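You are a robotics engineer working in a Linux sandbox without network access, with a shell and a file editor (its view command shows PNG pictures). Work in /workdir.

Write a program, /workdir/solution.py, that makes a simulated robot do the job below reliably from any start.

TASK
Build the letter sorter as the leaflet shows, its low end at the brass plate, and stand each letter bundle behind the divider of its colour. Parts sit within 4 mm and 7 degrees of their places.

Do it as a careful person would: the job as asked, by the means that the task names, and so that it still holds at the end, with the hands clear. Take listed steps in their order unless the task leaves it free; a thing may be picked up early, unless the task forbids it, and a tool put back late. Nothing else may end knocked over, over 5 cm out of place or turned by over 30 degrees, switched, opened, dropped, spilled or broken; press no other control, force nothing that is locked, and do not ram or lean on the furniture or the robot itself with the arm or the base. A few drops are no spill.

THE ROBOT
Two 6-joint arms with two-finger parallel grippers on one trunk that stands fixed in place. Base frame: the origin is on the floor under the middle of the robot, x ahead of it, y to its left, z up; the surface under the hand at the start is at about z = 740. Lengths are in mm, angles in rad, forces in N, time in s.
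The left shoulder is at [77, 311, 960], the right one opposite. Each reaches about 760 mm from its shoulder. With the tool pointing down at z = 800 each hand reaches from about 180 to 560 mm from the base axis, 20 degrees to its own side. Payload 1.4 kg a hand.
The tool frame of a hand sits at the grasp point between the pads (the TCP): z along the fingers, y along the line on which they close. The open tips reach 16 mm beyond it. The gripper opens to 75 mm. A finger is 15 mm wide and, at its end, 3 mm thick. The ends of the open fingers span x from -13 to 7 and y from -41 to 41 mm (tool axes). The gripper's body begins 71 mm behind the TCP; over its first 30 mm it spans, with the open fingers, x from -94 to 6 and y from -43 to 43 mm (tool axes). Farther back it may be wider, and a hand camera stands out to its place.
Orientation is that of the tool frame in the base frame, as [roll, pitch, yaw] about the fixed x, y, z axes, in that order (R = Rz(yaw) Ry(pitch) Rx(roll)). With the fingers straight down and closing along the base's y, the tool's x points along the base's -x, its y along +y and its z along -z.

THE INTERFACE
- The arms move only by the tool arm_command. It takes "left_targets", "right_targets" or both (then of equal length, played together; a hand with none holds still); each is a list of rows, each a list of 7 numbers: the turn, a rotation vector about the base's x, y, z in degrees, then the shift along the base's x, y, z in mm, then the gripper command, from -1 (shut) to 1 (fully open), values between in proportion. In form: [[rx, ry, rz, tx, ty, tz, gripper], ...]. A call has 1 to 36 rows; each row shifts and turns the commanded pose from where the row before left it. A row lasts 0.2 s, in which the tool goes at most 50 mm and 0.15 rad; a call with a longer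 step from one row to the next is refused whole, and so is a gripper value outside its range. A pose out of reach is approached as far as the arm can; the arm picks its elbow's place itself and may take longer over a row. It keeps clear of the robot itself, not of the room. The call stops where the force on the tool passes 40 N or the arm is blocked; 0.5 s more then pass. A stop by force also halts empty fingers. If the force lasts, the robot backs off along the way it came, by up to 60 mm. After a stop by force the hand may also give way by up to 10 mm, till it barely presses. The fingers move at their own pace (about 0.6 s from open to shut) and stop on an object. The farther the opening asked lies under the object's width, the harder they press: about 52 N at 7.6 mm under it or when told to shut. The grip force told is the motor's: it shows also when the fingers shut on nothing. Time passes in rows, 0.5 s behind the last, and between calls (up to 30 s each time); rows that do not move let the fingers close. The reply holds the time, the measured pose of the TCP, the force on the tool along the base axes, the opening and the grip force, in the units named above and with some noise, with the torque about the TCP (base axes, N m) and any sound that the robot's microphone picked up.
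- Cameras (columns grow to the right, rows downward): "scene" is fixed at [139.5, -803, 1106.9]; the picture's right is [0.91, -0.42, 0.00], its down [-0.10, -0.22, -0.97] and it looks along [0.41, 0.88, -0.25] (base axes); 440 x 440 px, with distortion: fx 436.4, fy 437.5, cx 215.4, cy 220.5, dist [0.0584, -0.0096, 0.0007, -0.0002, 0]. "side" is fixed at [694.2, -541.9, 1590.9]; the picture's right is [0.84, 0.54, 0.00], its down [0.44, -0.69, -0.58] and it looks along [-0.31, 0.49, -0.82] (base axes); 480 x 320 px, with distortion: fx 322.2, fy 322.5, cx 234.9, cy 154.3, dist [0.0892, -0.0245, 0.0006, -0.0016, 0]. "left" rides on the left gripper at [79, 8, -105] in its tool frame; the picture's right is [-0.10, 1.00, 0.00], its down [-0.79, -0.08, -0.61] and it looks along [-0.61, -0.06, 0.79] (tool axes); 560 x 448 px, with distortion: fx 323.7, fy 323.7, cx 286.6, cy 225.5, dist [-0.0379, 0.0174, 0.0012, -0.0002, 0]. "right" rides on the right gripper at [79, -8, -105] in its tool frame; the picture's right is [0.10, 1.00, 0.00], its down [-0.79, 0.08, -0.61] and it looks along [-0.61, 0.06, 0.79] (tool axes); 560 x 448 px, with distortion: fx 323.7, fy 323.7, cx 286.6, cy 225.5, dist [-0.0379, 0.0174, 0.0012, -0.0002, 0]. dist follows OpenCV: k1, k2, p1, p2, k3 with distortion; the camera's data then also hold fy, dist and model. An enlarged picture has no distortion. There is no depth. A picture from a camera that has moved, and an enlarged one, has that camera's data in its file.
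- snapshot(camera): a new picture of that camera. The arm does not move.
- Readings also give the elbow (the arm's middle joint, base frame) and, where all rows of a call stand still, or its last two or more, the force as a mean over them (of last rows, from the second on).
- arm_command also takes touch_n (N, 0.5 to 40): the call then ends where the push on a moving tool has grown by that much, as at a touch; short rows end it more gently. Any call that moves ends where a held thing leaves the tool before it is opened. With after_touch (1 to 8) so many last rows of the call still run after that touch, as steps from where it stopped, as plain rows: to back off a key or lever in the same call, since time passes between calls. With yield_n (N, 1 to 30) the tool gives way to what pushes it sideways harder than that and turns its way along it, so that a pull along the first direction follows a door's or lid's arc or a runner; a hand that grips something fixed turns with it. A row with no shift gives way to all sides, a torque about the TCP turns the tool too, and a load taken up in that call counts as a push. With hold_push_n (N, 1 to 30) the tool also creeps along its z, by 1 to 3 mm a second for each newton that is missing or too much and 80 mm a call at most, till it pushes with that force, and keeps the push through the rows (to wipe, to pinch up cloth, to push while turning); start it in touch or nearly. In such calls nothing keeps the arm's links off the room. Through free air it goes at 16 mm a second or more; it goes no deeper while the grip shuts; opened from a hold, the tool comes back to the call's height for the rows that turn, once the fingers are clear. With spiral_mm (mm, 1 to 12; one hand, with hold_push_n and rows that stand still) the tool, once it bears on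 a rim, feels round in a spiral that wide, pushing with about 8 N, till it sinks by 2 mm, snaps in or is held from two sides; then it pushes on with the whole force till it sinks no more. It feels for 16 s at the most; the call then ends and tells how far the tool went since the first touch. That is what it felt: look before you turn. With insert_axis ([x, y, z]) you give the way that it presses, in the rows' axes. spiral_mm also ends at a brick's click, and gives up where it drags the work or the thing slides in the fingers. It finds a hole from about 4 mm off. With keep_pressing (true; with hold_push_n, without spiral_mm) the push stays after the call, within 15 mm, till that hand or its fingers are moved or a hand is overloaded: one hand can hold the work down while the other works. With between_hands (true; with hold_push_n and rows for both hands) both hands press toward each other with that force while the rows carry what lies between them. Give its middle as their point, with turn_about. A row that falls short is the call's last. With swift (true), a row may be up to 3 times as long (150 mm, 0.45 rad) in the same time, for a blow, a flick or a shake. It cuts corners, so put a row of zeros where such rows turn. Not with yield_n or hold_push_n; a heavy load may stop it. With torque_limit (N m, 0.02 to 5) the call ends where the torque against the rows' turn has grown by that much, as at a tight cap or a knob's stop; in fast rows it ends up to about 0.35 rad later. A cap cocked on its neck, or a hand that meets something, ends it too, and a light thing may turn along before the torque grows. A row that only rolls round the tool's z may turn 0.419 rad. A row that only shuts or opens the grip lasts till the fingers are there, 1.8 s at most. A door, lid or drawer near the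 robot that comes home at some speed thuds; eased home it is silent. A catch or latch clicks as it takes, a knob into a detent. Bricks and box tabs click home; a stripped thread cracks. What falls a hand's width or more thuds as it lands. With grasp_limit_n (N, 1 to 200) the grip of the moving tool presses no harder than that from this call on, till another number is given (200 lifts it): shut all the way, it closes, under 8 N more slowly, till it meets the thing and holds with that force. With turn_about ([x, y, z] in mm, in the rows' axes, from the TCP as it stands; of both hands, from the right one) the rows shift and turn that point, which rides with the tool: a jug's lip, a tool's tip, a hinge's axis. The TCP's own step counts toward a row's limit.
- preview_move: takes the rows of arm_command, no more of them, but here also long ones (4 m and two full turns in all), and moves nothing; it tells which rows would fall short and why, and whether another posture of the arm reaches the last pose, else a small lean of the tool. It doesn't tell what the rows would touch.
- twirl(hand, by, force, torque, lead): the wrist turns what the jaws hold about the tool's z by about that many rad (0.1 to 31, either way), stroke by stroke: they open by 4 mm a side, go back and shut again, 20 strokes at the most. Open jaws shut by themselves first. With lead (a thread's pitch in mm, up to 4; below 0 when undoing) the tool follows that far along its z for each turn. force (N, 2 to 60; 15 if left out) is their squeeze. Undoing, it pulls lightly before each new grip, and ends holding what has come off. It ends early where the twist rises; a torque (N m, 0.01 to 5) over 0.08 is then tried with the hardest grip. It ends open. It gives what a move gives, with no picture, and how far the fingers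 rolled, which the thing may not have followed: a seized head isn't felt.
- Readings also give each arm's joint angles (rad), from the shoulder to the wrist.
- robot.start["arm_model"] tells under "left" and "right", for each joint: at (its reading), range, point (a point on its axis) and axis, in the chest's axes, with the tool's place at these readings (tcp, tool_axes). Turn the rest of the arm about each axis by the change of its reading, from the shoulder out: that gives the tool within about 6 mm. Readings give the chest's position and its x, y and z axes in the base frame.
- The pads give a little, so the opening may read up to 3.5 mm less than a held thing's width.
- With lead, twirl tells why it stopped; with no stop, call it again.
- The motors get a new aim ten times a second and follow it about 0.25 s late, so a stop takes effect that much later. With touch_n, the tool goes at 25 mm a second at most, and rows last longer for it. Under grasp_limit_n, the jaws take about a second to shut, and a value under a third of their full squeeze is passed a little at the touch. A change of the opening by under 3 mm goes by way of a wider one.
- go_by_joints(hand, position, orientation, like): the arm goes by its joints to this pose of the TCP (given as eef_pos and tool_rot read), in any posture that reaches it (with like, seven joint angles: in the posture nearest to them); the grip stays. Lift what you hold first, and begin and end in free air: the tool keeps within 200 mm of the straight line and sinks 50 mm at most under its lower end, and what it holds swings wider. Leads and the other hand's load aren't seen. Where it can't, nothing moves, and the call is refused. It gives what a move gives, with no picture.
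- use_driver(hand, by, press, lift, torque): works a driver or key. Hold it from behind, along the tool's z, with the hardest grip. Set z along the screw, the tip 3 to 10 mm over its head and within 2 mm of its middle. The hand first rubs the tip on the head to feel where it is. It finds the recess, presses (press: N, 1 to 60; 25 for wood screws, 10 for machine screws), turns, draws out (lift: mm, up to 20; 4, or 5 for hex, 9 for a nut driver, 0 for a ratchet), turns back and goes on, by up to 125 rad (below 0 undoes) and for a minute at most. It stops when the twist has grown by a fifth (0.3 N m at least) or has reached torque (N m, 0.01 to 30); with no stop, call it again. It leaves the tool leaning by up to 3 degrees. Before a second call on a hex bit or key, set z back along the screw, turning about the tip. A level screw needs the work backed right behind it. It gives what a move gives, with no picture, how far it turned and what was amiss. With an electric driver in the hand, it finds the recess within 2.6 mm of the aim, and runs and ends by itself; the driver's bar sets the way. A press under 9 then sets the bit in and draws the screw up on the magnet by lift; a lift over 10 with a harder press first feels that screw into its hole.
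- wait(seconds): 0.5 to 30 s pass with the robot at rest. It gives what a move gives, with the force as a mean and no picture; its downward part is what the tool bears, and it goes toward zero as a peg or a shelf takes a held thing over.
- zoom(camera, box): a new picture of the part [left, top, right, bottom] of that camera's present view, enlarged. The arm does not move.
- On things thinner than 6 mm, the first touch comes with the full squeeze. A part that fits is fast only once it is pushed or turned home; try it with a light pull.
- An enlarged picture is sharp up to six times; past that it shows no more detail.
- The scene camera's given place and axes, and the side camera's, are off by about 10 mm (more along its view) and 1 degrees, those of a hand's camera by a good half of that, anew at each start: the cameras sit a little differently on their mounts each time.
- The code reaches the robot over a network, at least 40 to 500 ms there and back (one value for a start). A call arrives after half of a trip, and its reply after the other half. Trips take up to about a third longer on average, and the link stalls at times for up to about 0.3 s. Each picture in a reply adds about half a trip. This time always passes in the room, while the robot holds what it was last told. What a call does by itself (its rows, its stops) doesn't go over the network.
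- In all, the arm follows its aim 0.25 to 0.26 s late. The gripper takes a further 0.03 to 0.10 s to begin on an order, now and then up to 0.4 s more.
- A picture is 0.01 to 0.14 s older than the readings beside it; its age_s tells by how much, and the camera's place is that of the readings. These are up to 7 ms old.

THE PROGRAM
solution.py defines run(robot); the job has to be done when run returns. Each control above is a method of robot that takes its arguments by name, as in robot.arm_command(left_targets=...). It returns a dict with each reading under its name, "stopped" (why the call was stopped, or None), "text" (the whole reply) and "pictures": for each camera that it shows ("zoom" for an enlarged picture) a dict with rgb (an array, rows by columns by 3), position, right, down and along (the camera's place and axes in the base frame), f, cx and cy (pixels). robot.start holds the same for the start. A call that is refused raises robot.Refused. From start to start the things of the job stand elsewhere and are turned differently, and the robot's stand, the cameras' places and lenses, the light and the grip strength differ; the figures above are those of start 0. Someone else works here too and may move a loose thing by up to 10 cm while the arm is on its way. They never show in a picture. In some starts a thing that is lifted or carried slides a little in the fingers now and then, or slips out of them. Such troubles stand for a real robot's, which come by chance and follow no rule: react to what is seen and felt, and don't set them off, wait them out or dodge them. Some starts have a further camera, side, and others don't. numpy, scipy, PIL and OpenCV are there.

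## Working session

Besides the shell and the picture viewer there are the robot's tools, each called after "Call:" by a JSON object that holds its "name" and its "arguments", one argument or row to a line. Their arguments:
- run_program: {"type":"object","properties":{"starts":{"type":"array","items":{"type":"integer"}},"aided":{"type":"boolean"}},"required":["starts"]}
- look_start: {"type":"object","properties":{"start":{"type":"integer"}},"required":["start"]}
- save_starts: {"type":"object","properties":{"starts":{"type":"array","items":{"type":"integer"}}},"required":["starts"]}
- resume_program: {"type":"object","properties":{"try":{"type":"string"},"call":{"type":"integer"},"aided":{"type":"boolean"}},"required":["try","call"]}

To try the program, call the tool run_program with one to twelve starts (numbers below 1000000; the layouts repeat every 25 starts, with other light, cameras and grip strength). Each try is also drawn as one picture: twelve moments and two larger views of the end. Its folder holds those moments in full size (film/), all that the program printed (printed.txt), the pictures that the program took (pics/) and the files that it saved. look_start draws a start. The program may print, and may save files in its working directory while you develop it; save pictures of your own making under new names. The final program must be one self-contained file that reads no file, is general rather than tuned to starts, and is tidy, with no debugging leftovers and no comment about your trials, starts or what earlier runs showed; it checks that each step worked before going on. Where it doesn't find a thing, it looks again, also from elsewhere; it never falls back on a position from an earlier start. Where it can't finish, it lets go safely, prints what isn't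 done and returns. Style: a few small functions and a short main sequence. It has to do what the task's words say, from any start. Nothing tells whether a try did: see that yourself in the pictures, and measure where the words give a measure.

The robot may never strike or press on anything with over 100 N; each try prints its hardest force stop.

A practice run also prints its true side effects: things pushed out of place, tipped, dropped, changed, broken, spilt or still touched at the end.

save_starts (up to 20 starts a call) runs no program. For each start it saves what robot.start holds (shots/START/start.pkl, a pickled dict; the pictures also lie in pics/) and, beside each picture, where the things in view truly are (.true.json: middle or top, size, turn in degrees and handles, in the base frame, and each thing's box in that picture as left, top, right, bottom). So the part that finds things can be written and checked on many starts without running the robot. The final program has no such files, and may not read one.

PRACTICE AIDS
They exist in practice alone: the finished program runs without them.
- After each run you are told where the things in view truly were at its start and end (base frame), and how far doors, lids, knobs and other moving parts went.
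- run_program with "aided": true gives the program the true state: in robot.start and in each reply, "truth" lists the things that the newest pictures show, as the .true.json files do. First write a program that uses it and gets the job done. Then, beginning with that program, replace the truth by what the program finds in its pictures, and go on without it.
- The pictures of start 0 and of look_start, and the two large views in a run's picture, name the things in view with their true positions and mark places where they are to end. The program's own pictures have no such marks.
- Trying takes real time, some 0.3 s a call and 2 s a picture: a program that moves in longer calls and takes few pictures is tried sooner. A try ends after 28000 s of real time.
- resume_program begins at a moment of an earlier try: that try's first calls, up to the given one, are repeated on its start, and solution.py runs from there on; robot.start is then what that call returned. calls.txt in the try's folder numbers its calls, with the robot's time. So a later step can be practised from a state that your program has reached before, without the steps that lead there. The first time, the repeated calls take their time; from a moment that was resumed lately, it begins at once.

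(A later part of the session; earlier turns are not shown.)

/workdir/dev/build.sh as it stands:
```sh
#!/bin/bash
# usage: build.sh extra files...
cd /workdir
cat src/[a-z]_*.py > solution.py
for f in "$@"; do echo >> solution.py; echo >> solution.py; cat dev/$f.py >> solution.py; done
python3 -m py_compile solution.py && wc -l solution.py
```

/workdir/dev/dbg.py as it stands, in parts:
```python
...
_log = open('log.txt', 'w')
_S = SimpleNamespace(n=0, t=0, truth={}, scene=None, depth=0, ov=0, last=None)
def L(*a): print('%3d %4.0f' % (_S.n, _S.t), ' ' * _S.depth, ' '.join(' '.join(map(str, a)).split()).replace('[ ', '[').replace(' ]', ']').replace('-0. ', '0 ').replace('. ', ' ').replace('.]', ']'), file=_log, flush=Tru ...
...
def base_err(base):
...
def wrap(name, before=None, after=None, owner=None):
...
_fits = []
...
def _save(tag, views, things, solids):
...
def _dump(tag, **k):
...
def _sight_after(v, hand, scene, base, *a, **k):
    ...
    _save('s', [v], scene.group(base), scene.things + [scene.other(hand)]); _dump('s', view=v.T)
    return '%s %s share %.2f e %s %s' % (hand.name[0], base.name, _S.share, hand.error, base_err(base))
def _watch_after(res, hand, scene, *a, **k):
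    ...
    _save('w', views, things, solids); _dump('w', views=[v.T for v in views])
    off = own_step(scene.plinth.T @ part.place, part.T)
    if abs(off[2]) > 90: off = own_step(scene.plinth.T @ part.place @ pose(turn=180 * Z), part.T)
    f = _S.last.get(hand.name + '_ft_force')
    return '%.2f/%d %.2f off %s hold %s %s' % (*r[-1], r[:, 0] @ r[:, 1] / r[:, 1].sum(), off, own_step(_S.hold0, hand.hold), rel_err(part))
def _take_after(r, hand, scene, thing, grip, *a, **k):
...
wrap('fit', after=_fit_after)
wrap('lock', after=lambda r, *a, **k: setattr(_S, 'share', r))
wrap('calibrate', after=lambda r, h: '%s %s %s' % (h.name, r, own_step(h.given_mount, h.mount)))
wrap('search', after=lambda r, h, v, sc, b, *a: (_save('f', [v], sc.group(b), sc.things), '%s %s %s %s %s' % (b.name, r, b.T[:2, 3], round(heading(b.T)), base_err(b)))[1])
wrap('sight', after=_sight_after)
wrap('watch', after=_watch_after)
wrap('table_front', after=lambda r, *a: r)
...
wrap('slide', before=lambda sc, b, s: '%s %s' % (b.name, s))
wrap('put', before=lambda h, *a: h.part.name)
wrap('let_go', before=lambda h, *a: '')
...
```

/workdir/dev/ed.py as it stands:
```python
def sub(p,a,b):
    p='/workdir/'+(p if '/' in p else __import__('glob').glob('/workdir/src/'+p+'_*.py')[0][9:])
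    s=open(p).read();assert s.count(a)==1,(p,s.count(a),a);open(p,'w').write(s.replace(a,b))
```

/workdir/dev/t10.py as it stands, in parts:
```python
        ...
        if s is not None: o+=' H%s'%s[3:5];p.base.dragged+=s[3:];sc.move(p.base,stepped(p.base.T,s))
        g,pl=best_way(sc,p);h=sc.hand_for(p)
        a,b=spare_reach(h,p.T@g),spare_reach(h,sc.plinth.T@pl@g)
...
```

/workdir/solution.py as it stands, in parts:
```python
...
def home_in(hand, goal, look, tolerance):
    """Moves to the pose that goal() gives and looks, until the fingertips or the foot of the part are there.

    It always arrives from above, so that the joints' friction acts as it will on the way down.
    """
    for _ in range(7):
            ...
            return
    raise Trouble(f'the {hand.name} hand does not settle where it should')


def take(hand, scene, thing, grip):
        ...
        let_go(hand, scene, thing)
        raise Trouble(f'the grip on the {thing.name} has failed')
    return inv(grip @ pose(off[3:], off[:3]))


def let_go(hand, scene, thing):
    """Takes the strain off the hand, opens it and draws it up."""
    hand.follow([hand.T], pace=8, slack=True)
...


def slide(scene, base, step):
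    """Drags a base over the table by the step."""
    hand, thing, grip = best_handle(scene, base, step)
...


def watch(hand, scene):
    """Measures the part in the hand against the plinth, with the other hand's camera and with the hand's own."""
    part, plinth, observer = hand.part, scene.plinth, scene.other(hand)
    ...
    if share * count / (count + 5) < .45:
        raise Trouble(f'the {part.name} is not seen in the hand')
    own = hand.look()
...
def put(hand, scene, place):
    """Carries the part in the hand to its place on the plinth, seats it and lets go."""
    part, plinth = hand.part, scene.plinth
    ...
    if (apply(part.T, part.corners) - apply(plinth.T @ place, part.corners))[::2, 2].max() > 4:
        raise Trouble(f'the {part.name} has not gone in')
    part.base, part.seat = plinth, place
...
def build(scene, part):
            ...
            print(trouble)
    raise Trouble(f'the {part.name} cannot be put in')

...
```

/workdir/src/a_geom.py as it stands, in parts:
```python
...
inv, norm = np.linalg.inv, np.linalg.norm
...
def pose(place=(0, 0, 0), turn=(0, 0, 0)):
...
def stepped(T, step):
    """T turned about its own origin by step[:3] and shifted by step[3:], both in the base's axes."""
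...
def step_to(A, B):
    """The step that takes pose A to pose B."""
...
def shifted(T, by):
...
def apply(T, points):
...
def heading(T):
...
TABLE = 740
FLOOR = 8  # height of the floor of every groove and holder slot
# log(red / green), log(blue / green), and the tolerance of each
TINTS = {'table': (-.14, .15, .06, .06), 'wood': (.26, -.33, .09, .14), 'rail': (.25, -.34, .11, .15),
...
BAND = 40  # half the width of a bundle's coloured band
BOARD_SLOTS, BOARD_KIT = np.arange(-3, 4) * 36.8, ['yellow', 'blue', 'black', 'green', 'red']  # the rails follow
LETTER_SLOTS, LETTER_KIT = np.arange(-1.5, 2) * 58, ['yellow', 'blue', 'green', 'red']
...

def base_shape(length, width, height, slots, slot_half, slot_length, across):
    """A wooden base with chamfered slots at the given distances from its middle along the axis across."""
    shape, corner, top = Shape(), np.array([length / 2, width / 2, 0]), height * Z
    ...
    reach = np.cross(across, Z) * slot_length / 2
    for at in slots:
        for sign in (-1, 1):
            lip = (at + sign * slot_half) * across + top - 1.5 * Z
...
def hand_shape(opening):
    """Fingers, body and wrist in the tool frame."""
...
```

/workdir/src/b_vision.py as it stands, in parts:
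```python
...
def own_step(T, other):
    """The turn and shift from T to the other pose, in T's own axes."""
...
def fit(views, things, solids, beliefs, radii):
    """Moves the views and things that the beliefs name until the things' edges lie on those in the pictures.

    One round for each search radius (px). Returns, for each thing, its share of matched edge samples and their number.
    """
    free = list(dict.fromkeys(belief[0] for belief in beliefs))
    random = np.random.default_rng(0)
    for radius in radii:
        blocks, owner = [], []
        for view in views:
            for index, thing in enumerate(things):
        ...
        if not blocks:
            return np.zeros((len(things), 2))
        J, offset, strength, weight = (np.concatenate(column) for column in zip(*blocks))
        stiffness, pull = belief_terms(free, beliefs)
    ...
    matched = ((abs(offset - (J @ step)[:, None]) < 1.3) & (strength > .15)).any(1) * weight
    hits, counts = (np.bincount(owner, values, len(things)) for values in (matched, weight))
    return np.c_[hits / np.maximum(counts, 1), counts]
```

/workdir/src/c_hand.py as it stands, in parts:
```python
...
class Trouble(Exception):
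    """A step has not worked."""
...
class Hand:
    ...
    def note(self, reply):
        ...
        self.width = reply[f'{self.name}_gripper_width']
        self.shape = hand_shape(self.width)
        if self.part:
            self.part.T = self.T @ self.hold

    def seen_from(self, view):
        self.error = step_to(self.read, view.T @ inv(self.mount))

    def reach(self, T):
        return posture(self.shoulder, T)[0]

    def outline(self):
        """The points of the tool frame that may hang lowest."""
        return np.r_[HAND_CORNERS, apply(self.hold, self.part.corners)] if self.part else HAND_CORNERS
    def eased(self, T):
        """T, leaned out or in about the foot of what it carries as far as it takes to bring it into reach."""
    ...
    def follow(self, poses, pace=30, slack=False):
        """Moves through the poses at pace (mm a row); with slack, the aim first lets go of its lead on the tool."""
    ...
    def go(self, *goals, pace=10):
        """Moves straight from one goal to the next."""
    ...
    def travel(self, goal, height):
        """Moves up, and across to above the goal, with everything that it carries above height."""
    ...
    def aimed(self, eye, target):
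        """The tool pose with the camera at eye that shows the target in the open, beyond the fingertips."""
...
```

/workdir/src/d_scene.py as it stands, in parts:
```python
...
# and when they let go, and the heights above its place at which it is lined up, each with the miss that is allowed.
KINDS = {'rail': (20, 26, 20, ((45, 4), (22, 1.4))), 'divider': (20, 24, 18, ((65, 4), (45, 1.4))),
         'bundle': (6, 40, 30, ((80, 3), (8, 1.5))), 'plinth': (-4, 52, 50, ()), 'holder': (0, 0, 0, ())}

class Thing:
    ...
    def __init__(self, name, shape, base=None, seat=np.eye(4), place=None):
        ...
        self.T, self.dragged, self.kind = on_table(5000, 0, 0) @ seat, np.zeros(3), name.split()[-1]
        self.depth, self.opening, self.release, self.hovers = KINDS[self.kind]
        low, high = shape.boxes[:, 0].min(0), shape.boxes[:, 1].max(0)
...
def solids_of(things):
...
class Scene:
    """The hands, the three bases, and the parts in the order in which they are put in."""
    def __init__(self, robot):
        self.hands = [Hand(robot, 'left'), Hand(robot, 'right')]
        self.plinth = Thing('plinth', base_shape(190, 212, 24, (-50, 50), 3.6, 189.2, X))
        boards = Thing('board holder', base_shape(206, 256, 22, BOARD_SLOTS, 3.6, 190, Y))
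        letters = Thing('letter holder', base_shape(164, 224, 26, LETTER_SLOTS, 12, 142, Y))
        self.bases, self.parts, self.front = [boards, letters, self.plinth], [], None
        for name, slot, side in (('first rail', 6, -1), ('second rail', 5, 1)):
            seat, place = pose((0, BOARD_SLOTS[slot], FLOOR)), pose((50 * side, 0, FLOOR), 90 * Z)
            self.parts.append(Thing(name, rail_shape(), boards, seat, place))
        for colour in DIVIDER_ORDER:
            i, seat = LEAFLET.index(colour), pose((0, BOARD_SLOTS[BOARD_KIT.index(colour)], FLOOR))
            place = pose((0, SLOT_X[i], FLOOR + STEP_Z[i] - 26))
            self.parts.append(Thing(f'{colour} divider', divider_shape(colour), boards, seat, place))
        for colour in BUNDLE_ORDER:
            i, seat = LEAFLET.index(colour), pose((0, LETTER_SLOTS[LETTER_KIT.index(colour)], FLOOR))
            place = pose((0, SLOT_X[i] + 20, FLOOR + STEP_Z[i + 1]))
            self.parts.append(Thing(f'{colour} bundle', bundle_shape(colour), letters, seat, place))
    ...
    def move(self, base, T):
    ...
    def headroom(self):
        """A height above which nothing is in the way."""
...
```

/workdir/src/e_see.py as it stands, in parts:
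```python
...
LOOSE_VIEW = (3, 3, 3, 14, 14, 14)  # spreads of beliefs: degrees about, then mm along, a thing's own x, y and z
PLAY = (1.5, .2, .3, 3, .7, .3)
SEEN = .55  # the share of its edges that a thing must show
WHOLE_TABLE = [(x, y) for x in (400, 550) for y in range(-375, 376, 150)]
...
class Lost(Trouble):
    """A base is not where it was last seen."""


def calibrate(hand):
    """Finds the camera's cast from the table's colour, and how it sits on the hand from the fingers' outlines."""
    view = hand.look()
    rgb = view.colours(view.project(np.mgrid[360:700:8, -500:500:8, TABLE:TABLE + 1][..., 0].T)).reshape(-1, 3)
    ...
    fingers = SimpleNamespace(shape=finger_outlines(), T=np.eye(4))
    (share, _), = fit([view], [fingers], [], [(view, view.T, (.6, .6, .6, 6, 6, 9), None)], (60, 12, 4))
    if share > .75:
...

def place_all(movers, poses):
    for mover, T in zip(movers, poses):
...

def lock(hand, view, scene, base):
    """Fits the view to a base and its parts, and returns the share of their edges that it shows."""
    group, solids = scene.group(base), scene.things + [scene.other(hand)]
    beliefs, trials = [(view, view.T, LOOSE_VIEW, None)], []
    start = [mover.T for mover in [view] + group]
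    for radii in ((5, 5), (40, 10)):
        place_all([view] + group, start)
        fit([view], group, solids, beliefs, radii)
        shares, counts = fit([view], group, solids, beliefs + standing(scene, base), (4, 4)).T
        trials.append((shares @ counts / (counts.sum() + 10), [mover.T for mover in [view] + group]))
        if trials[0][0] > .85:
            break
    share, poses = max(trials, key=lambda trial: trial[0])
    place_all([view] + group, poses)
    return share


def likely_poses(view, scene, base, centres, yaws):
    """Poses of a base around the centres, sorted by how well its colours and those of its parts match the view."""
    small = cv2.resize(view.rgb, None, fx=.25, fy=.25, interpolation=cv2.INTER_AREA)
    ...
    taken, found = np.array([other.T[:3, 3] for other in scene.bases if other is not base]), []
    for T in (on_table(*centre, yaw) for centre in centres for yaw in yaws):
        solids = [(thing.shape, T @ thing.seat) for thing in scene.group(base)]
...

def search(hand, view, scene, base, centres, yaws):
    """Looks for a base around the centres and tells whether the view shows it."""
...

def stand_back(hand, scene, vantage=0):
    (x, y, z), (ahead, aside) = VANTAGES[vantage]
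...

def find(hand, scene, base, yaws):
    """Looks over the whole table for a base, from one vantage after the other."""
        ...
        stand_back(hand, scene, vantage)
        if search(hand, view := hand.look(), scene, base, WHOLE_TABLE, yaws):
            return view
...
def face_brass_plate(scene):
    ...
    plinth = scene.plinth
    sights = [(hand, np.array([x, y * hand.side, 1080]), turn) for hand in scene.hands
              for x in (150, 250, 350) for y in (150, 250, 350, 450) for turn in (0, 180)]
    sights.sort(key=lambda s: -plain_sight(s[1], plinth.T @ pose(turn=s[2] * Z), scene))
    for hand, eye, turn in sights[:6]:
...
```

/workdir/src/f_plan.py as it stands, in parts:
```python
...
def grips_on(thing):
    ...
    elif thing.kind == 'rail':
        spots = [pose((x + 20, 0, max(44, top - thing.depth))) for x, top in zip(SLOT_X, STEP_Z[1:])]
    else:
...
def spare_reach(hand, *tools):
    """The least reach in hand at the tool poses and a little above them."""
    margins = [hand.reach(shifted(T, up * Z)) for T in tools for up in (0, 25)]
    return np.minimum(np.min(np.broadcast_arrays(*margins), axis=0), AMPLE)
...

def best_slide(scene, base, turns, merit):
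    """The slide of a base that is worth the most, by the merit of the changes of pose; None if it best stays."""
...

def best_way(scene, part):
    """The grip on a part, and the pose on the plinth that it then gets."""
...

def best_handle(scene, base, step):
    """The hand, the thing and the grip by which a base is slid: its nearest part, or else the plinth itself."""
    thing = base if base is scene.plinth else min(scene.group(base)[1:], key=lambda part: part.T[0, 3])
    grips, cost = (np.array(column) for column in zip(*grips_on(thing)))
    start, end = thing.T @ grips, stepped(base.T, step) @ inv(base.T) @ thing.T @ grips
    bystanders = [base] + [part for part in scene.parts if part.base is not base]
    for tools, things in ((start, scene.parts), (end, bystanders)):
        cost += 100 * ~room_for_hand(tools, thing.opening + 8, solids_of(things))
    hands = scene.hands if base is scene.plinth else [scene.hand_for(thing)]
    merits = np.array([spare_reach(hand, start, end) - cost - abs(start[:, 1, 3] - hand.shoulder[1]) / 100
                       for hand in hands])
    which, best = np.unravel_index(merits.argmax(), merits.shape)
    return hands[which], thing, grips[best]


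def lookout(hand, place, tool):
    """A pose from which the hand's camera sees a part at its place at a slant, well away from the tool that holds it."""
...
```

View /workdir/dev/a.png

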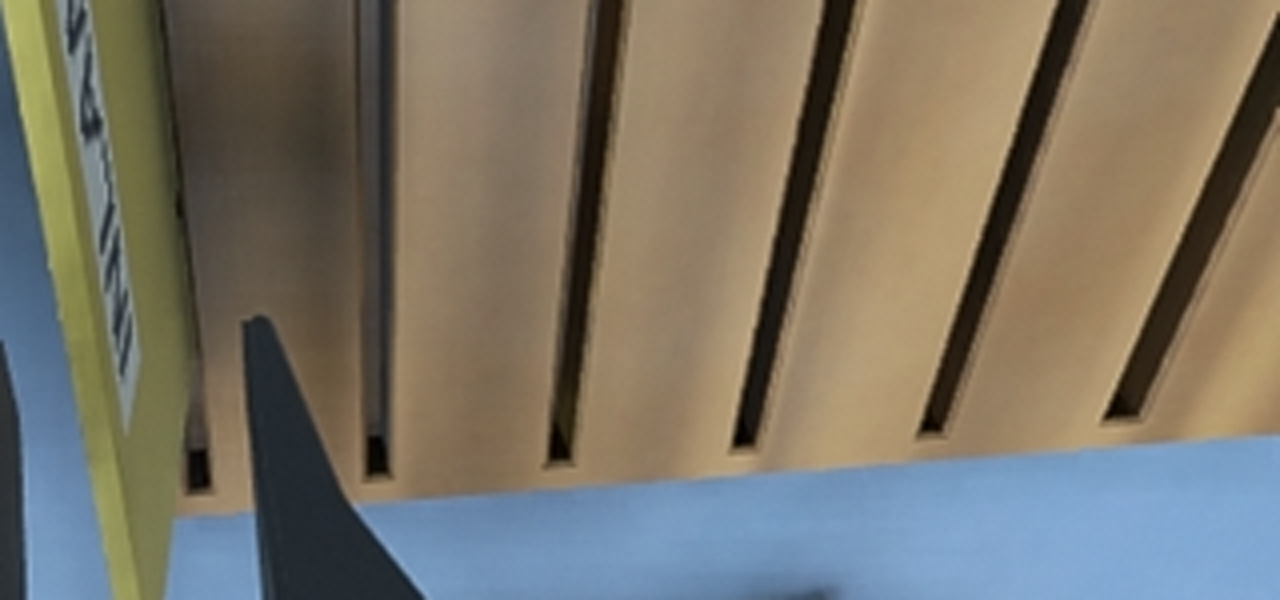

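```bash
cd /workdir; python3 - <<'E'
import sys;sys.path.insert(0,'dev')
from ed import sub
sub('a',"FLOOR = 8  # height of the floor of every groove and holder slot\n","GROOVE_FLOOR, SLOT_FLOOR = 10, 8  # in the plinth and in the holders\n")
sub('a',"np.arange(-3, 4) * 36.8","np.arange(-3, 4) * 37")
sub('a',"def base_shape(length, width, height, slots, slot_half, slot_length, across):","def base_shape(length, width, height, slots, halves, slot_length, across):")
sub('a','''    """A wooden base with chamfered slots at the given distances from its middle along the axis across."""''','''    """A wooden base with chamfered slots, of the given half widths and distances from its middle along the axis across."""''')
sub('a',"    for at in slots:\n","    for at, slot_half in zip(slots, halves):\n")
sub('d',"(-50, 50), 3.6, 189.2, X)","(-50, 50), [3.6] * 2, 189.2, X)")
sub('d',"base_shape(206, 256, 22, BOARD_SLOTS, 3.6, 190, Y)","base_shape(206, 255.4, 22, BOARD_SLOTS, [2.8] * 5 + [3.7] * 2, 191, Y)")
sub('d',"LETTER_SLOTS, 12, 142, Y)","LETTER_SLOTS, [12] * 4, 142, Y)")
sub('d',"pose((0, BOARD_SLOTS[slot], FLOOR)), pose((50 * side, 0, FLOOR), 90 * Z)","pose((0, BOARD_SLOTS[slot], SLOT_FLOOR)), pose((50 * side, 0, GROOVE_FLOOR), 90 * Z)")
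sub('d',"BOARD_KIT.index(colour)], FLOOR","BOARD_KIT.index(colour)], SLOT_FLOOR")
sub('d',"LETTER_KIT.index(colour)], FLOOR","LETTER_KIT.index(colour)], SLOT_FLOOR")
sub('d',"SLOT_X[i], FLOOR +","SLOT_X[i], GROOVE_FLOOR +")
sub('d',"+ 20, FLOOR +","+ 20, GROOVE_FLOOR +")
sub('d',"""{'rail': (20, 26, 20, ((45, 4), (22, 1.4))), 'divider': (20, 24, 18, ((65, 4), (45, 1.4))),
         'bundle': (6, 40, 30, ((80, 3), (8, 1.5))),""","""{'rail': (26, 24, 18, ((45, 4), (20, 1.4))), 'divider': (26, 22, 16, ((65, 4), (45, 1.4))),
         'bundle': (14, 40, 27, ((80, 2.5), (14, 1.5))),""")
sub('d',"""        self.depth, self.opening""","""        self.share = 0  # of its edges, in the last view that it was fitted to
        self.depth, self.opening""")
sub('f',"max(44, top - thing.depth)","max(38, top - thing.depth)")
sub('f',"for up in (0, 25)]","for up in (0, 40)]")
sub('b',"""    hits, counts = (np.bincount(owner, values, len(things)) for values in (matched, weight))
    return np.c_[hits / np.maximum(counts, 1), counts]
""","""    hits, counts = (np.bincount(owner, values, len(things)) for values in (matched, weight))
    for thing, share in zip(things, hits / (counts + 3)):
        thing.share = share
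    return hits.sum() / (counts.sum() + 10)


def place_all(movers, poses):
    for mover, T in zip(movers, poses):
        mover.T = T


def best_fit(view, things, solids, belief, *rounds):
    \"\"\"Fits the one mover of the belief with each list of radii in turn, till most edges match, and keeps the best.\"\"\"
    mover, trials = belief[0], []
    start = mover.T
    for radii in rounds:
        mover.T = start
        trials.append((fit([view], things, solids, [belief], radii), mover.T))
        if trials[-1][0] > .85:
            break
    share, mover.T = max(trials, key=lambda trial: trial[0])
    return share
""")
sub('b',"            return np.zeros((len(things), 2))\n","            return 0\n")
sub('b',"""    One round for each search radius (px). Returns, for each thing, its share of matched edge samples and their number.
""","""    One round for each search radius (px). Notes each thing's share of matched edges, and returns that of all.
""")
sub('b',"""    random = np.random.default_rng(0)
""","""    random = np.random.default_rng(0)
    for thing in things:
        thing.share = 0
""")
sub('c',"""        self.error = step_to(self.read, view.T @ inv(self.mount))
""","""        self.error = step_to(self.read, view.T @ inv(self.mount))
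        self.carry_along()

    def carry_along(self):
        if self.part:
            self.part.T = self.T @ self.hold
""")
sub('c',"""        self.shape = hand_shape(self.width)
        if self.part:
            self.part.T = self.T @ self.hold
""","""        self.shape = hand_shape(self.width)
        self.carry_along()
""")
s=open('src/e_see.py').read()
i,j=s.index('def place_all('),s.index('def likely_poses(')
s=s[:i]+'''def lock(hand, view, scene, base):
    """Fits the view to a base and its parts, and returns the share of their edges that it shows."""
    group, solids = scene.group(base), scene.things + [scene.other(hand)]
    loose = (view, view.T, LOOSE_VIEW, None)
    share = best_fit(view, group, solids, loose, (5, 5, 4), (40, 10, 4))
    if share < .35:
        return share
    fit([view], group, solids, [loose], (4,))
    for belief in standing(scene, base):
        if belief[0].share < .7:
            best_fit(view, belief[:1], solids, belief, (4,), (25, 8, 4))
    return fit([view], group, solids, [loose] + standing(scene, base), (4, 4))


'''+s[j:]
i,j=s.index('def search('),s.index('def stand_back(')
s=s[:i]+'''def search(hand, view, scene, base, yaws):
    """Looks for a base all over the table and tells whether the view shows it."""
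    group, camera, trials = scene.group(base), view.T, []
    before = [thing.T for thing in group]
    for T in likely_poses(view, scene, base, yaws)[:6]:
        place_all([view] + group, [camera] + [T @ thing.seat for thing in group])
        trials.append((lock(hand, view, scene, base), view.T, [thing.T for thing in group]))
    share, view.T, poses = max(trials, key=lambda trial: trial[0])
    place_all(group, poses if share > FOUND else before)
    if share > FOUND:
        blame_base(view, camera, scene, base)
        hand.seen_from(view)
    return share > FOUND


def sight(hand, scene, base, focus=None, moved=False):
    """A fitted view of a base through the hand's camera. It tells where the hand is, or else how the base has moved."""
    view = hand.look(focus)
    camera = view.T
    share = lock(hand, view, scene, base)
    if share > SEEN and moved:
        blame_base(view, camera, scene, base)
    error = step_to(hand.read @ hand.mount, view.T)
    if share < SEEN or norm(error[:3]) > 10 or norm(error[3:]) > 40:
        raise Lost(base)
    hand.seen_from(view)
    return view


'''+s[j:]
open('src/e_see.py','w').write(s)
sub('e',"def likely_poses(view, scene, base, centres, yaws):","def likely_poses(view, scene, base, yaws):")
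sub('e','"""Poses of a base around the centres, sorted','"""Poses of a base on the table, sorted')
sub('e',"for centre in centres for yaw","for centre in WHOLE_TABLE for yaw")
sub('e',"scene, base, WHOLE_TABLE, yaws)","scene, base, yaws)")
sub('e',"PLAY = (1.5, .2, .3, 3, .7, .3)\nSEEN = .55  # the share of its edges that a thing must show","PLAY = (2.5, .3, .6, 3, 1.2, .4)\nSEEN, FOUND = .55, .64  # the share of its edges that a thing must show where it is expected, and elsewhere")
sub('e','''    """A base is not where it was last seen."""
''','''    """A base is not where it was last seen."""

    def __init__(self, base):
        super().__init__(f'the {base.name} is not where it was')
        self.base = base
''')
sub('e',"    (share, _), = fit([view], [fingers]","    share = fit([view], [fingers]")
sub('e',"""    sights = [(hand, np.array([x, y * hand.side, 1080]), turn) for hand in scene.hands
              for x in (150, 250, 350) for y in (150, 250, 350, 450) for turn in (0, 180)]
""","""    eyes = [(hand, np.array([x, y * hand.side, 1070])) for hand in scene.hands
            for x in (150, 250, 350) for y in (150, 250, 350, 420)]
    sights = [(hand, eye, turn) for hand, eye in eyes for turn in (0, 180)
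              if hand.reach(hand.aimed(eye, plinth.T[:3, 3])) > 0]
""")

s=open('src/f_plan.py').read()
i,j=s.index('def best_slide('),s.index('def best_way(')
s=s[:i]+'''def best_slide(scene, base, turns, xs, merit):
    """The slide of a base that is worth the most, by the merit of the changes of pose; None if it best stays."""
    steps = np.array([(0, 0, turn, x, y, 0) for turn in turns for x in xs for y in range(-45, 46, 15)])
    changes = np.array([stepped(base.T, step) @ inv(base.T) for step in steps])
    effort = norm(steps * (0, 0, 5, 1, 2, 0), axis=1)
    for index in np.argsort(effort / 25 + 5 * (effort > 0) - merit(changes[:, None])):
        if not effort[index]:
            return None
        if can_slide(scene, base, steps[index]):
            return steps[index]


def plinth_slide(scene):
    """The slide that brings the places of all parts that are still to be put in into reach."""
    def merit(changes):
        total = 0
        for part in scene.parts:
            if part.base in scene.holders:
                grips, places, cost = ways_to_put(scene, part)
                drawn_near = shifted(part.T, -X * max(0, part.T[0, 3] - 480))
                reach = spare_reach(scene.hand_for(part), drawn_near @ grips, changes @ scene.plinth.T @ places @ grips)
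                total += (reach - cost / 4).max(1)
        return total / len(scene.group(scene.plinth))
    return best_slide(scene, scene.plinth, range(-30, 31, 10), range(-220, 61, 10), merit)


def holder_slide(scene, part):
    """The slide of its holder that brings a part into reach; for the last part, that takes the holder back."""
    hand, holder, (grips, places, cost) = scene.hand_for(part), part.base, ways_to_put(scene, part)

    def merit(changes):
        if scene.group(holder) == [holder, part]:
            astray = holder.dragged + (changes[:, 0] @ holder.T - holder.T)[:, :3, 3]
            return -np.maximum(norm(astray, axis=1), 12) * (norm(holder.dragged) > 30)
        return (spare_reach(hand, changes @ part.T @ grips, scene.plinth.T @ places @ grips) - cost / 4).max(1)
    return best_slide(scene, holder, [0], range(-220, 221, 10), merit)


'''+s[j:]
i,j=s.index('def best_handle('),s.index('def lookout(')
s=s[:i]+'''def best_handle(scene, base, step):
    """The hand, the thing and the grip by which a base is slid: its nearest part, or else the bare plinth itself."""
    thing = min(scene.group(base)[1:] or [base], key=lambda part: part.T[0, 3] + 1000 * (part.kind == 'bundle'))
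    grips, cost = (np.array(column) for column in zip(*grips_on(thing)))
    start, end = thing.T @ grips, stepped(base.T, step) @ inv(base.T) @ thing.T @ grips
    bystanders = [base] + [part for part in scene.parts if part.base is not base]
    for tools, things in ((start, scene.parts), (end, bystanders)):
        cost += 100 * ~room_for_hand(tools, thing.opening + 4, solids_of(things))
    hands = scene.hands if base is scene.plinth else [scene.hand_for(thing)]
    merits = np.array([spare_reach(hand, start, end) - cost - abs(start[:, 1, 3] - hand.shoulder[1]) / 100
                       - 1000 * bool(hand.part) for hand in hands])
    which, best = np.unravel_index(merits.argmax(), merits.shape)
    return hands[which], thing, grips[best]


'''+s[j:]
open('src/f_plan.py','w').write(s)
sub('d',"        self.bases, self.parts, self.front = [boards, letters, self.plinth], [], None\n","        self.holders, self.bases, self.parts = [boards, letters], [boards, letters, self.plinth], []\n        self.front = self.arranged = None  # the table's near edge, and where the plinth was last found to stand well\n")
E
cat > src/g_job.py <<'E'


# ---------------------------------------------------------------- handling things

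FLAT = np.array([0, 0, 1, 1, 1, 0])  # the part of a step that keeps a thing on the table


def near(A, B, distance, angle):
    step = step_to(A, B)
    return norm(step[3:]) < distance and norm(step[:3]) < angle


def home_in(hand, goal, look, tolerance):
    """Moves to the pose that goal() gives and looks, until the fingertips or the foot of the part are there.

    It always arrives from above, so that the joints' friction acts as it will on the way down.
    """
    for attempt in range(7):
        hand.go(shifted(goal(), 10 * Z), goal(), pace=15)
        look()
        points = apply(hand.hold, hand.part.corners[::2]) if hand.part else [(-15, 0, 16), (15, 0, 16)]
        off = apply(hand.T, points) - apply(hand.eased(goal()), points)
        if norm(off * (1, 1, .4), axis=1).max() < tolerance + attempt / 8:
            return
    raise Trouble(f'the {hand.name} hand does not settle where it should')


def approach(hand, scene, thing, grip):
    hand.opening = thing.opening
    hand.travel(thing.T @ grip, scene.headroom())


def take(hand, scene, thing, grip):
    """From above a thing, closes the hand on it at the grip. A part then rides with the hand."""
    base, is_part = thing.base or thing, thing.base is not None

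    def look():
        sight(hand, scene, base)
        if thing.share < .45:
            raise Lost(base)

    sight(hand, scene, base)
    clear = thing.size[2] - grip[2, 3] + 28
    for up in [clear] + [20] * int(clear > 65):
        home_in(hand, lambda: shifted(thing.T @ grip, up * Z), look, 2.5 if is_part else 1.2)
    hand.go(thing.T @ grip, pace=8)
    off = own_step(thing.T @ grip, hand.T) * (0, 1, 0, 1, 0, 1)
    if abs(hand.grip(0) + 1 - (thing.size[1] if is_part else 42.4)) > 2.8 or abs(off[5]) > 5:
        let_go(hand, thing)
        raise Trouble(f'the grip on the {thing.name} has failed')
    if is_part:
        hand.part, hand.hold, thing.base = thing, inv(grip @ pose(off[3:], off[:3])), None


def let_go(hand, thing):
    """Takes the strain off the hand, opens it and draws it up."""
    hand.follow([hand.T], pace=8, slack=True)
    hand.part = None
    hand.grip(thing.release)
    hand.go(shifted(hand.T, (thing.depth + 40) * Z))


def drag(hand, scene, base, goal):
    """Pulls the base that the hand has hold of, and looks, until it stands at the goal."""
    upright = hand.T
    for _ in range(8):
        before = stepped(upright, step_to(upright, hand.T) * FLAT)
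        hand.follow([goal @ inv(base.T) @ before], pace=6)
        start = base.T
        scene.move(base, stepped(upright, step_to(upright, hand.T) * FLAT) @ inv(before) @ base.T)
        try:
            sight(hand, scene, base, moved=True)
        finally:
            base.dragged += (base.T - start)[:3, 3]
        if near(base.T, goal, 7, 4):
            return


def slide(scene, base, step):
    """Drags a base over the table by the step."""
    hand, thing, grip = best_handle(scene, base, step)
    if base is scene.plinth:
        stand_back(scene.other(hand), scene, 2)
    approach(hand, scene, thing, grip)
    take(hand, scene, thing, grip)
    try:
        drag(hand, scene, base, stepped(base.T, step))
    finally:
        if thing is not base:
            thing.base = base
            thing.seat = thing.seat @ pose(X * own_step(base.T @ thing.seat, thing.T)[3])
        let_go(hand, thing)
    sight(hand, scene, base)


def watch(hand, scene):
    """Measures the part in the hand against the plinth, with the other hand's camera and with the hand's own."""
    part, plinth, observer = hand.part, scene.plinth, scene.other(hand)
    side = sight(observer, scene, plinth, np.r_[apply(plinth.T, plinth.corners), apply(part.T, part.corners)], True)
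    belief = (part, part.T, (3, 4, 3, 12, 12, 12), None)
    if best_fit(side, [part], scene.things + [hand], belief, (6, 4), (18, 6, 4), (50, 12, 4)) < .45:
        raise Trouble(f'the {part.name} is not seen in the hand')
    own = hand.look()
    own.T = part.T @ inv(hand.hold) @ hand.mount
    beliefs = [(side, side.T, LOOSE_VIEW, None), (own, own.T, LOOSE_VIEW, None),
               (part, inv(hand.mount) @ hand.hold, (.7, 2, .7, 4, 1, 4), own)] + standing(scene, plinth)
    side.riders = side.riders + [(hand.shape, inv(side.T) @ part.T @ inv(hand.hold))]
    fit([side, own], scene.group(plinth) + [part], scene.things, beliefs, (12, 5, 4))
    observer.seen_from(side)
    hand.hold = inv(own.T @ inv(hand.mount)) @ part.T
    hand.seen_from(own)


def in_place(scene, part, distance):
    """Whether a part's foot lies within the distance of its place, and it stands upright."""
    goal = scene.plinth.T @ part.place
    off = apply(part.T, part.corners[::2]) - apply(goal, part.corners[::2])
    return norm(off, axis=1).max() < distance and near(part.T, goal, distance, 6)


def put(hand, scene):
    """Carries the part in the hand to its place on the plinth, seats it and lets go."""
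    part, plinth = hand.part, scene.plinth

    def above(up):
        return shifted(plinth.T @ part.place @ inv(hand.hold), up * Z)

    hand.travel(above(0), scene.headroom())
    watch(hand, scene)
    for up, tolerance in part.hovers:
        home_in(hand, lambda: above(up), lambda: watch(hand, scene), tolerance)
    hand.go(above(-3), pace=5)
    watch(hand, scene)
    if not in_place(scene, part, 3.5):
        raise Trouble(f'the {part.name} has not gone in')
    part.base, part.seat = plinth, part.place
    let_go(hand, part)


def arrange(scene, part):
    """Slides the plinth and the part's holder as far as it takes to have both in reach."""
    for _ in range(3):
        if scene.arranged is not None and near(scene.arranged, scene.plinth.T, 25, 8):
            break
        step = plinth_slide(scene)
        scene.arranged = scene.plinth.T if step is None else stepped(scene.plinth.T, step)
        if step is not None:
            slide(scene, scene.plinth, step)
    for _ in range(2):
        if part.base not in scene.holders or (step := holder_slide(scene, part)) is None:
            break
        slide(scene, part.base, step)


def build(scene, part):
    """Puts a part in, from its holder or from wherever an earlier attempt has left it, and checks it."""
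    hand, plinth = scene.hand_for(part), scene.plinth
    observer = scene.other(hand)
    arrange(scene, part)
    if not hand.part:
        grip, part.place = best_way(scene, part)
        hand.hold = inv(grip)
        approach(hand, scene, part, grip)
    observer.opening = 75
    observer.travel(lookout(observer, plinth.T @ part.place, plinth.T @ part.place @ inv(hand.hold)), scene.headroom())
    sight(observer, scene, plinth)
    if not hand.part:
        take(hand, scene, part, grip)
        hand.go(shifted(hand.T, 25 * Z), pace=6)
    put(hand, scene)
    sight(observer, scene, plinth, np.r_[apply(plinth.T, plinth.corners), apply(part.T, part.corners)], True)
    if part.share < .45 or not in_place(scene, part, 4):
        raise Trouble(f'the {part.name} has not stayed in its place')


def recover(scene, trouble):
    """Finds out how things stand after a trouble."""
    if any(hand.part and hand.width < 1 for hand in scene.hands):
        raise Trouble('a part has been dropped')
    if isinstance(trouble, Lost):
        base = trouble.base
        for hand in scene.hands:
            stand_back(hand, scene)
        hand = min(scene.hands, key=lambda hand: 1000 * bool(hand.part) - hand.side * base.T[1, 3])
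        hand.error, hand.opening = np.zeros(6), 75
        find(hand, scene, base, heading(base.T) + np.arange(-48, 49, 8))


def run(robot):
    scene = Scene(robot)
    survey(scene)
    for part in scene.parts:
        for _ in range(6):
            try:
                build(scene, part)
                break
            except Trouble as trouble:
                print(trouble)
                recover(scene, trouble)
        else:
            raise Trouble(f'the {part.name} cannot be put in')
    for hand in scene.hands:
        stand_back(hand, scene)
E
python3 - <<'E'
import sys;sys.path.insert(0,'dev')
from ed import sub
sub('dev/dbg.py',"""    off = own_step(scene.plinth.T @ part.place, part.T)
    if abs(off[2]) > 90: off = own_step(scene.plinth.T @ part.place @ pose(turn=180 * Z), part.T)
""","""    off = own_step(scene.plinth.T @ part.place, part.T)
""")
sub('dev/dbg.py',"'%.2f/%d %.2f off %s hold %s %s' % (*r[-1], r[:, 0] @ r[:, 1] / r[:, 1].sum(), off,","'%.2f %.2f off %s hold %s %s' % (part.share, r, off,")
sub('dev/dbg.py',"""    return '%s %s share %.2f e %s %s' % (hand.name[0], base.name, _S.share, hand.error""","""    return '%s %s %.2f (%s) e %s %s' % (hand.name[0], base.name[:6], _S.share, ' '.join('%d' % (10 * t.share) for t in scene.group(base)), hand.error""")
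sub('dev/dbg.py',"wrap('sight', after=_sight_after)\n","""_sight0 = sight
def sight(hand, scene, base, *a, **k):
    try: return _sight0(hand, scene, base, *a, **k)
    except Lost:
        v = _fits[-1][1][0]; _save('x', [v], scene.group(base), scene.things); _dump('x', view=hand.T @ hand.mount); L('lost %.2f' % _S.share, base_err(base)); raise
wrap('sight', after=_sight_after)
""")
sub('dev/dbg.py',"wrap('put',","wrap('recover', before=lambda *a: '')\nwrap('put',")
sub('dev/dbg.py',"'%s %s %s %s %s' % (b.name, r, b.T[:2, 3], round(heading(b.T)), base_err(b))","'%s %s %s %s %s' % (b.name, r, b.T[:2, 3], round(heading(b.T)), base_err(b)) + ' shares ' + ' '.join('%.2f' % x for x in _S.shares[-6:])")
sub('dev/dbg.py',"setattr(_S, 'share', r))","(setattr(_S, 'share', r), _S.shares.append(r))[0])")
sub('dev/dbg.py',"last=None)","last=None, shares=[])")
sub('dev/t10.py',"        g,pl=best_way(sc,p)","        g,pl=best_way(sc,p)") if 0 else None
E
dev/build.sh dbg; python3 dev/t10.py 0 12 23
```

```text
1250 solution.py
Traceback (most recent call last):
  File "/workdir/dev/t10.py", line 8, in <module>
    sc.front=edge[st];s=plinth_slide(sc);o='%d yaw %d P%s'%(st,heading(TP[2]),None if s is None else s[2:5])
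                        ~~~~~~~~~~~~^^^^
  File "/workdir/src/f_plan.py", line 83, in plinth_slide
    return best_slide(scene, scene.plinth, range(-30, 31, 10), range(-220, 61, 10), merit)
  File "/workdir/src/f_plan.py", line 65, in best_slide
    for index in np.argsort(effort / 25 + 5 * (effort > 0) - merit(changes[:, None])):
                                                             ~~~~~^^^^^^^^^^^^^^^^^^
  File "/workdir/src/f_plan.py", line 78, in merit
    grips, places, cost = ways_to_put(scene, part)
                          ~~~~~~~~~~~^^^^^^^^^^^^^
  File "/workdir/src/f_plan.py", line 41, in ways_to_put
    raise Trouble(f'there is no room to grip the {part.name}')
vt.Trouble: there is no room to grip the red bundle
```

```bash
cd /workdir; python3 - <<'E'
import sys;sys.path.insert(0,'dev')
from ed import sub
sub('a',"""((16, 0, -19, 5), (0, -14, -29, 8), (-14, -24, -36, 11), (-24, -36, -46, 16),
                                       (-36, -58, -70, 25)):""","""((16, 7, -14, 3.6), (7, 0, -19, 5), (0, -14, -29, 8), (-14, -24, -36, 11),
                                       (-24, -36, -46, 16), (-36, -58, -70, 25)):""")
sub('d',"(14, 40, 27,","(14, 40, 26,")
sub('f',".min(initial=9) > 1.5",".min(initial=9) > 1.2")
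E
dev/build.sh dbg; (python3 dev/t10.py 0 12 23 1 > dev/p1.txt 2>&1 &) ; python3 dev/t10.py 2 16 24 21 > dev/p2.txt 2>&1; sleep 5; cat dev/p1.txt dev/p2.txt
```

```text
1250 solution.py
Traceback (most recent call last):
  File "/workdir/dev/t10.py", line 8, in <module>
    sc.front=edge[st];s=plinth_slide(sc);o='%d yaw %d P%s'%(st,heading(TP[2]),None if s is None else s[2:5])
                        ~~~~~~~~~~~~^^^^
  File "/workdir/src/f_plan.py", line 83, in plinth_slide
    return best_slide(scene, scene.plinth, range(-30, 31, 10), range(-220, 61, 10), merit)
  File "/workdir/src/f_plan.py", line 65, in best_slide
    for index in np.argsort(effort / 25 + 5 * (effort > 0) - merit(changes[:, None])):
                                                             ~~~~~^^^^^^^^^^^^^^^^^^
  File "/workdir/src/f_plan.py", line 78, in merit
    grips, places, cost = ways_to_put(scene, part)
                          ~~~~~~~~~~~^^^^^^^^^^^^^
  File "/workdir/src/f_plan.py", line 41, in ways_to_put
    raise Trouble(f'there is no room to grip the {part.name}')
vt.Trouble: there is no room to grip the yellow bundle
Traceback (most recent call last):
  File "/workdir/dev/t10.py", line 8, in <module>
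    sc.front=edge[st];s=plinth_slide(sc);o='%d yaw %d P%s'%(st,heading(TP[2]),None if s is None else s[2:5])
                        ~~~~~~~~~~~~^^^^
  File "/workdir/src/f_plan.py", line 83, in plinth_slide
    return best_slide(scene, scene.plinth, range(-30, 31, 10), range(-220, 61, 10), merit)
  File "/workdir/src/f_plan.py", line 65, in best_slide
    for index in np.argsort(effort / 25 + 5 * (effort > 0) - merit(changes[:, None])):
                                                             ~~~~~^^^^^^^^^^^^^^^^^^
  File "/workdir/src/f_plan.py", line 78, in merit
    grips, places, cost = ways_to_put(scene, part)
                          ~~~~~~~~~~~^^^^^^^^^^^^^
  File "/workdir/src/f_plan.py", line 41, in ways_to_put
    raise Trouble(f'there is no room to grip the {part.name}')
vt.Trouble: there is no room to grip the yellow bundle
```

```bash
cd /workdir; python3 - <<'E'
import sys;sys.path.insert(0,'dev')
from ed import sub
sub('a',"(-14, -24, -36, 11),\n                                       (-24, -36, -46, 16),","(-14, -22, -35, 10.5),\n                                       (-22, -30, -41, 13.5), (-30, -36, -46, 16),")
E
dev/build.sh dbg; (python3 dev/t10.py 0 12 23 1 > dev/p1.txt 2>&1 &) ; python3 dev/t10.py 2 16 24 21 > dev/p2.txt 2>&1; sleep 5; tail -n 4 dev/p1.txt dev/p2.txt
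```

```text
1250 solution.py
==> dev/p1.txt <==
0 yaw 89 P[ 10 -90   0] r 20 H[-110   45] 60/0 20/0 0/10 0/10 22/10 0/30 H[100 -45] 0/20 H[-50   0] 0/0 0/0 0/0 H[40  0] 0/0 t22
12 yaw 179 P[  0 -70  45] r 20 H[-110    0] -60/10(-8,20) 20/0 0/30(20,0) 0/30 22/10 0/0 H[100   0] 22/0 H[-90   0] 0/10 0/10 44/10 H[80  0] 44/0(20,0) t22
23 yaw 82 P[  10 -130   30] r 0 H[-30  45] 60/0(-33,-33) H[ 0 45] 60/30 22/10 0/20 0/30 44/40 H[ 30 -45] 0/40 H[-60   0] -22/10 0/10 -22/40 H[50  0] -44/0(20,11) t22
1 yaw -76 P[ -10 -100  -15] l 20 H[-70   0] 60/10 60/30 0/30 0/20 -22/0 0/0 H[60  0] 0/0 H[-40   0] 22/40 22/40 0/0 H[30  0] 44/0 t22

==> dev/p2.txt <==
2 yaw -92 P[ -10 -120   45] r 20 H[-80  45] -60/10(6,20) 60/40 -44/-20(20,-21) -44/-20 0/30 0/0[r197 s70 25] H[ 70 -45] -22/10 H[-90   0] 0/10 44/20 0/0 H[80  0] 0/0 t22
16 yaw -117 P[  20 -100   30] r 20 H[-60   0] -20/30 60/30 -44/-20 -22/20 0/10 0/0[r192 s73 40] H[50  0] 0/0 22/10 -44/20 0/0 -22/0 t21
24 yaw -170 P[ -20 -150   30] r 20 -20/-20 20/0[r210 s70 25] 0/30 0/20 44/0 0/0 22/0 22/0 22/0 22/10 44/0 t22
21 yaw 17 P[-10 -60  30] r 20 H[-30   0] 20/0 60/10 -22/0 0/10 0/20 -44/-20 0/30 H[-70   0] 0/10 -22/10 0/0 H[60  0] -22/0 t22
```

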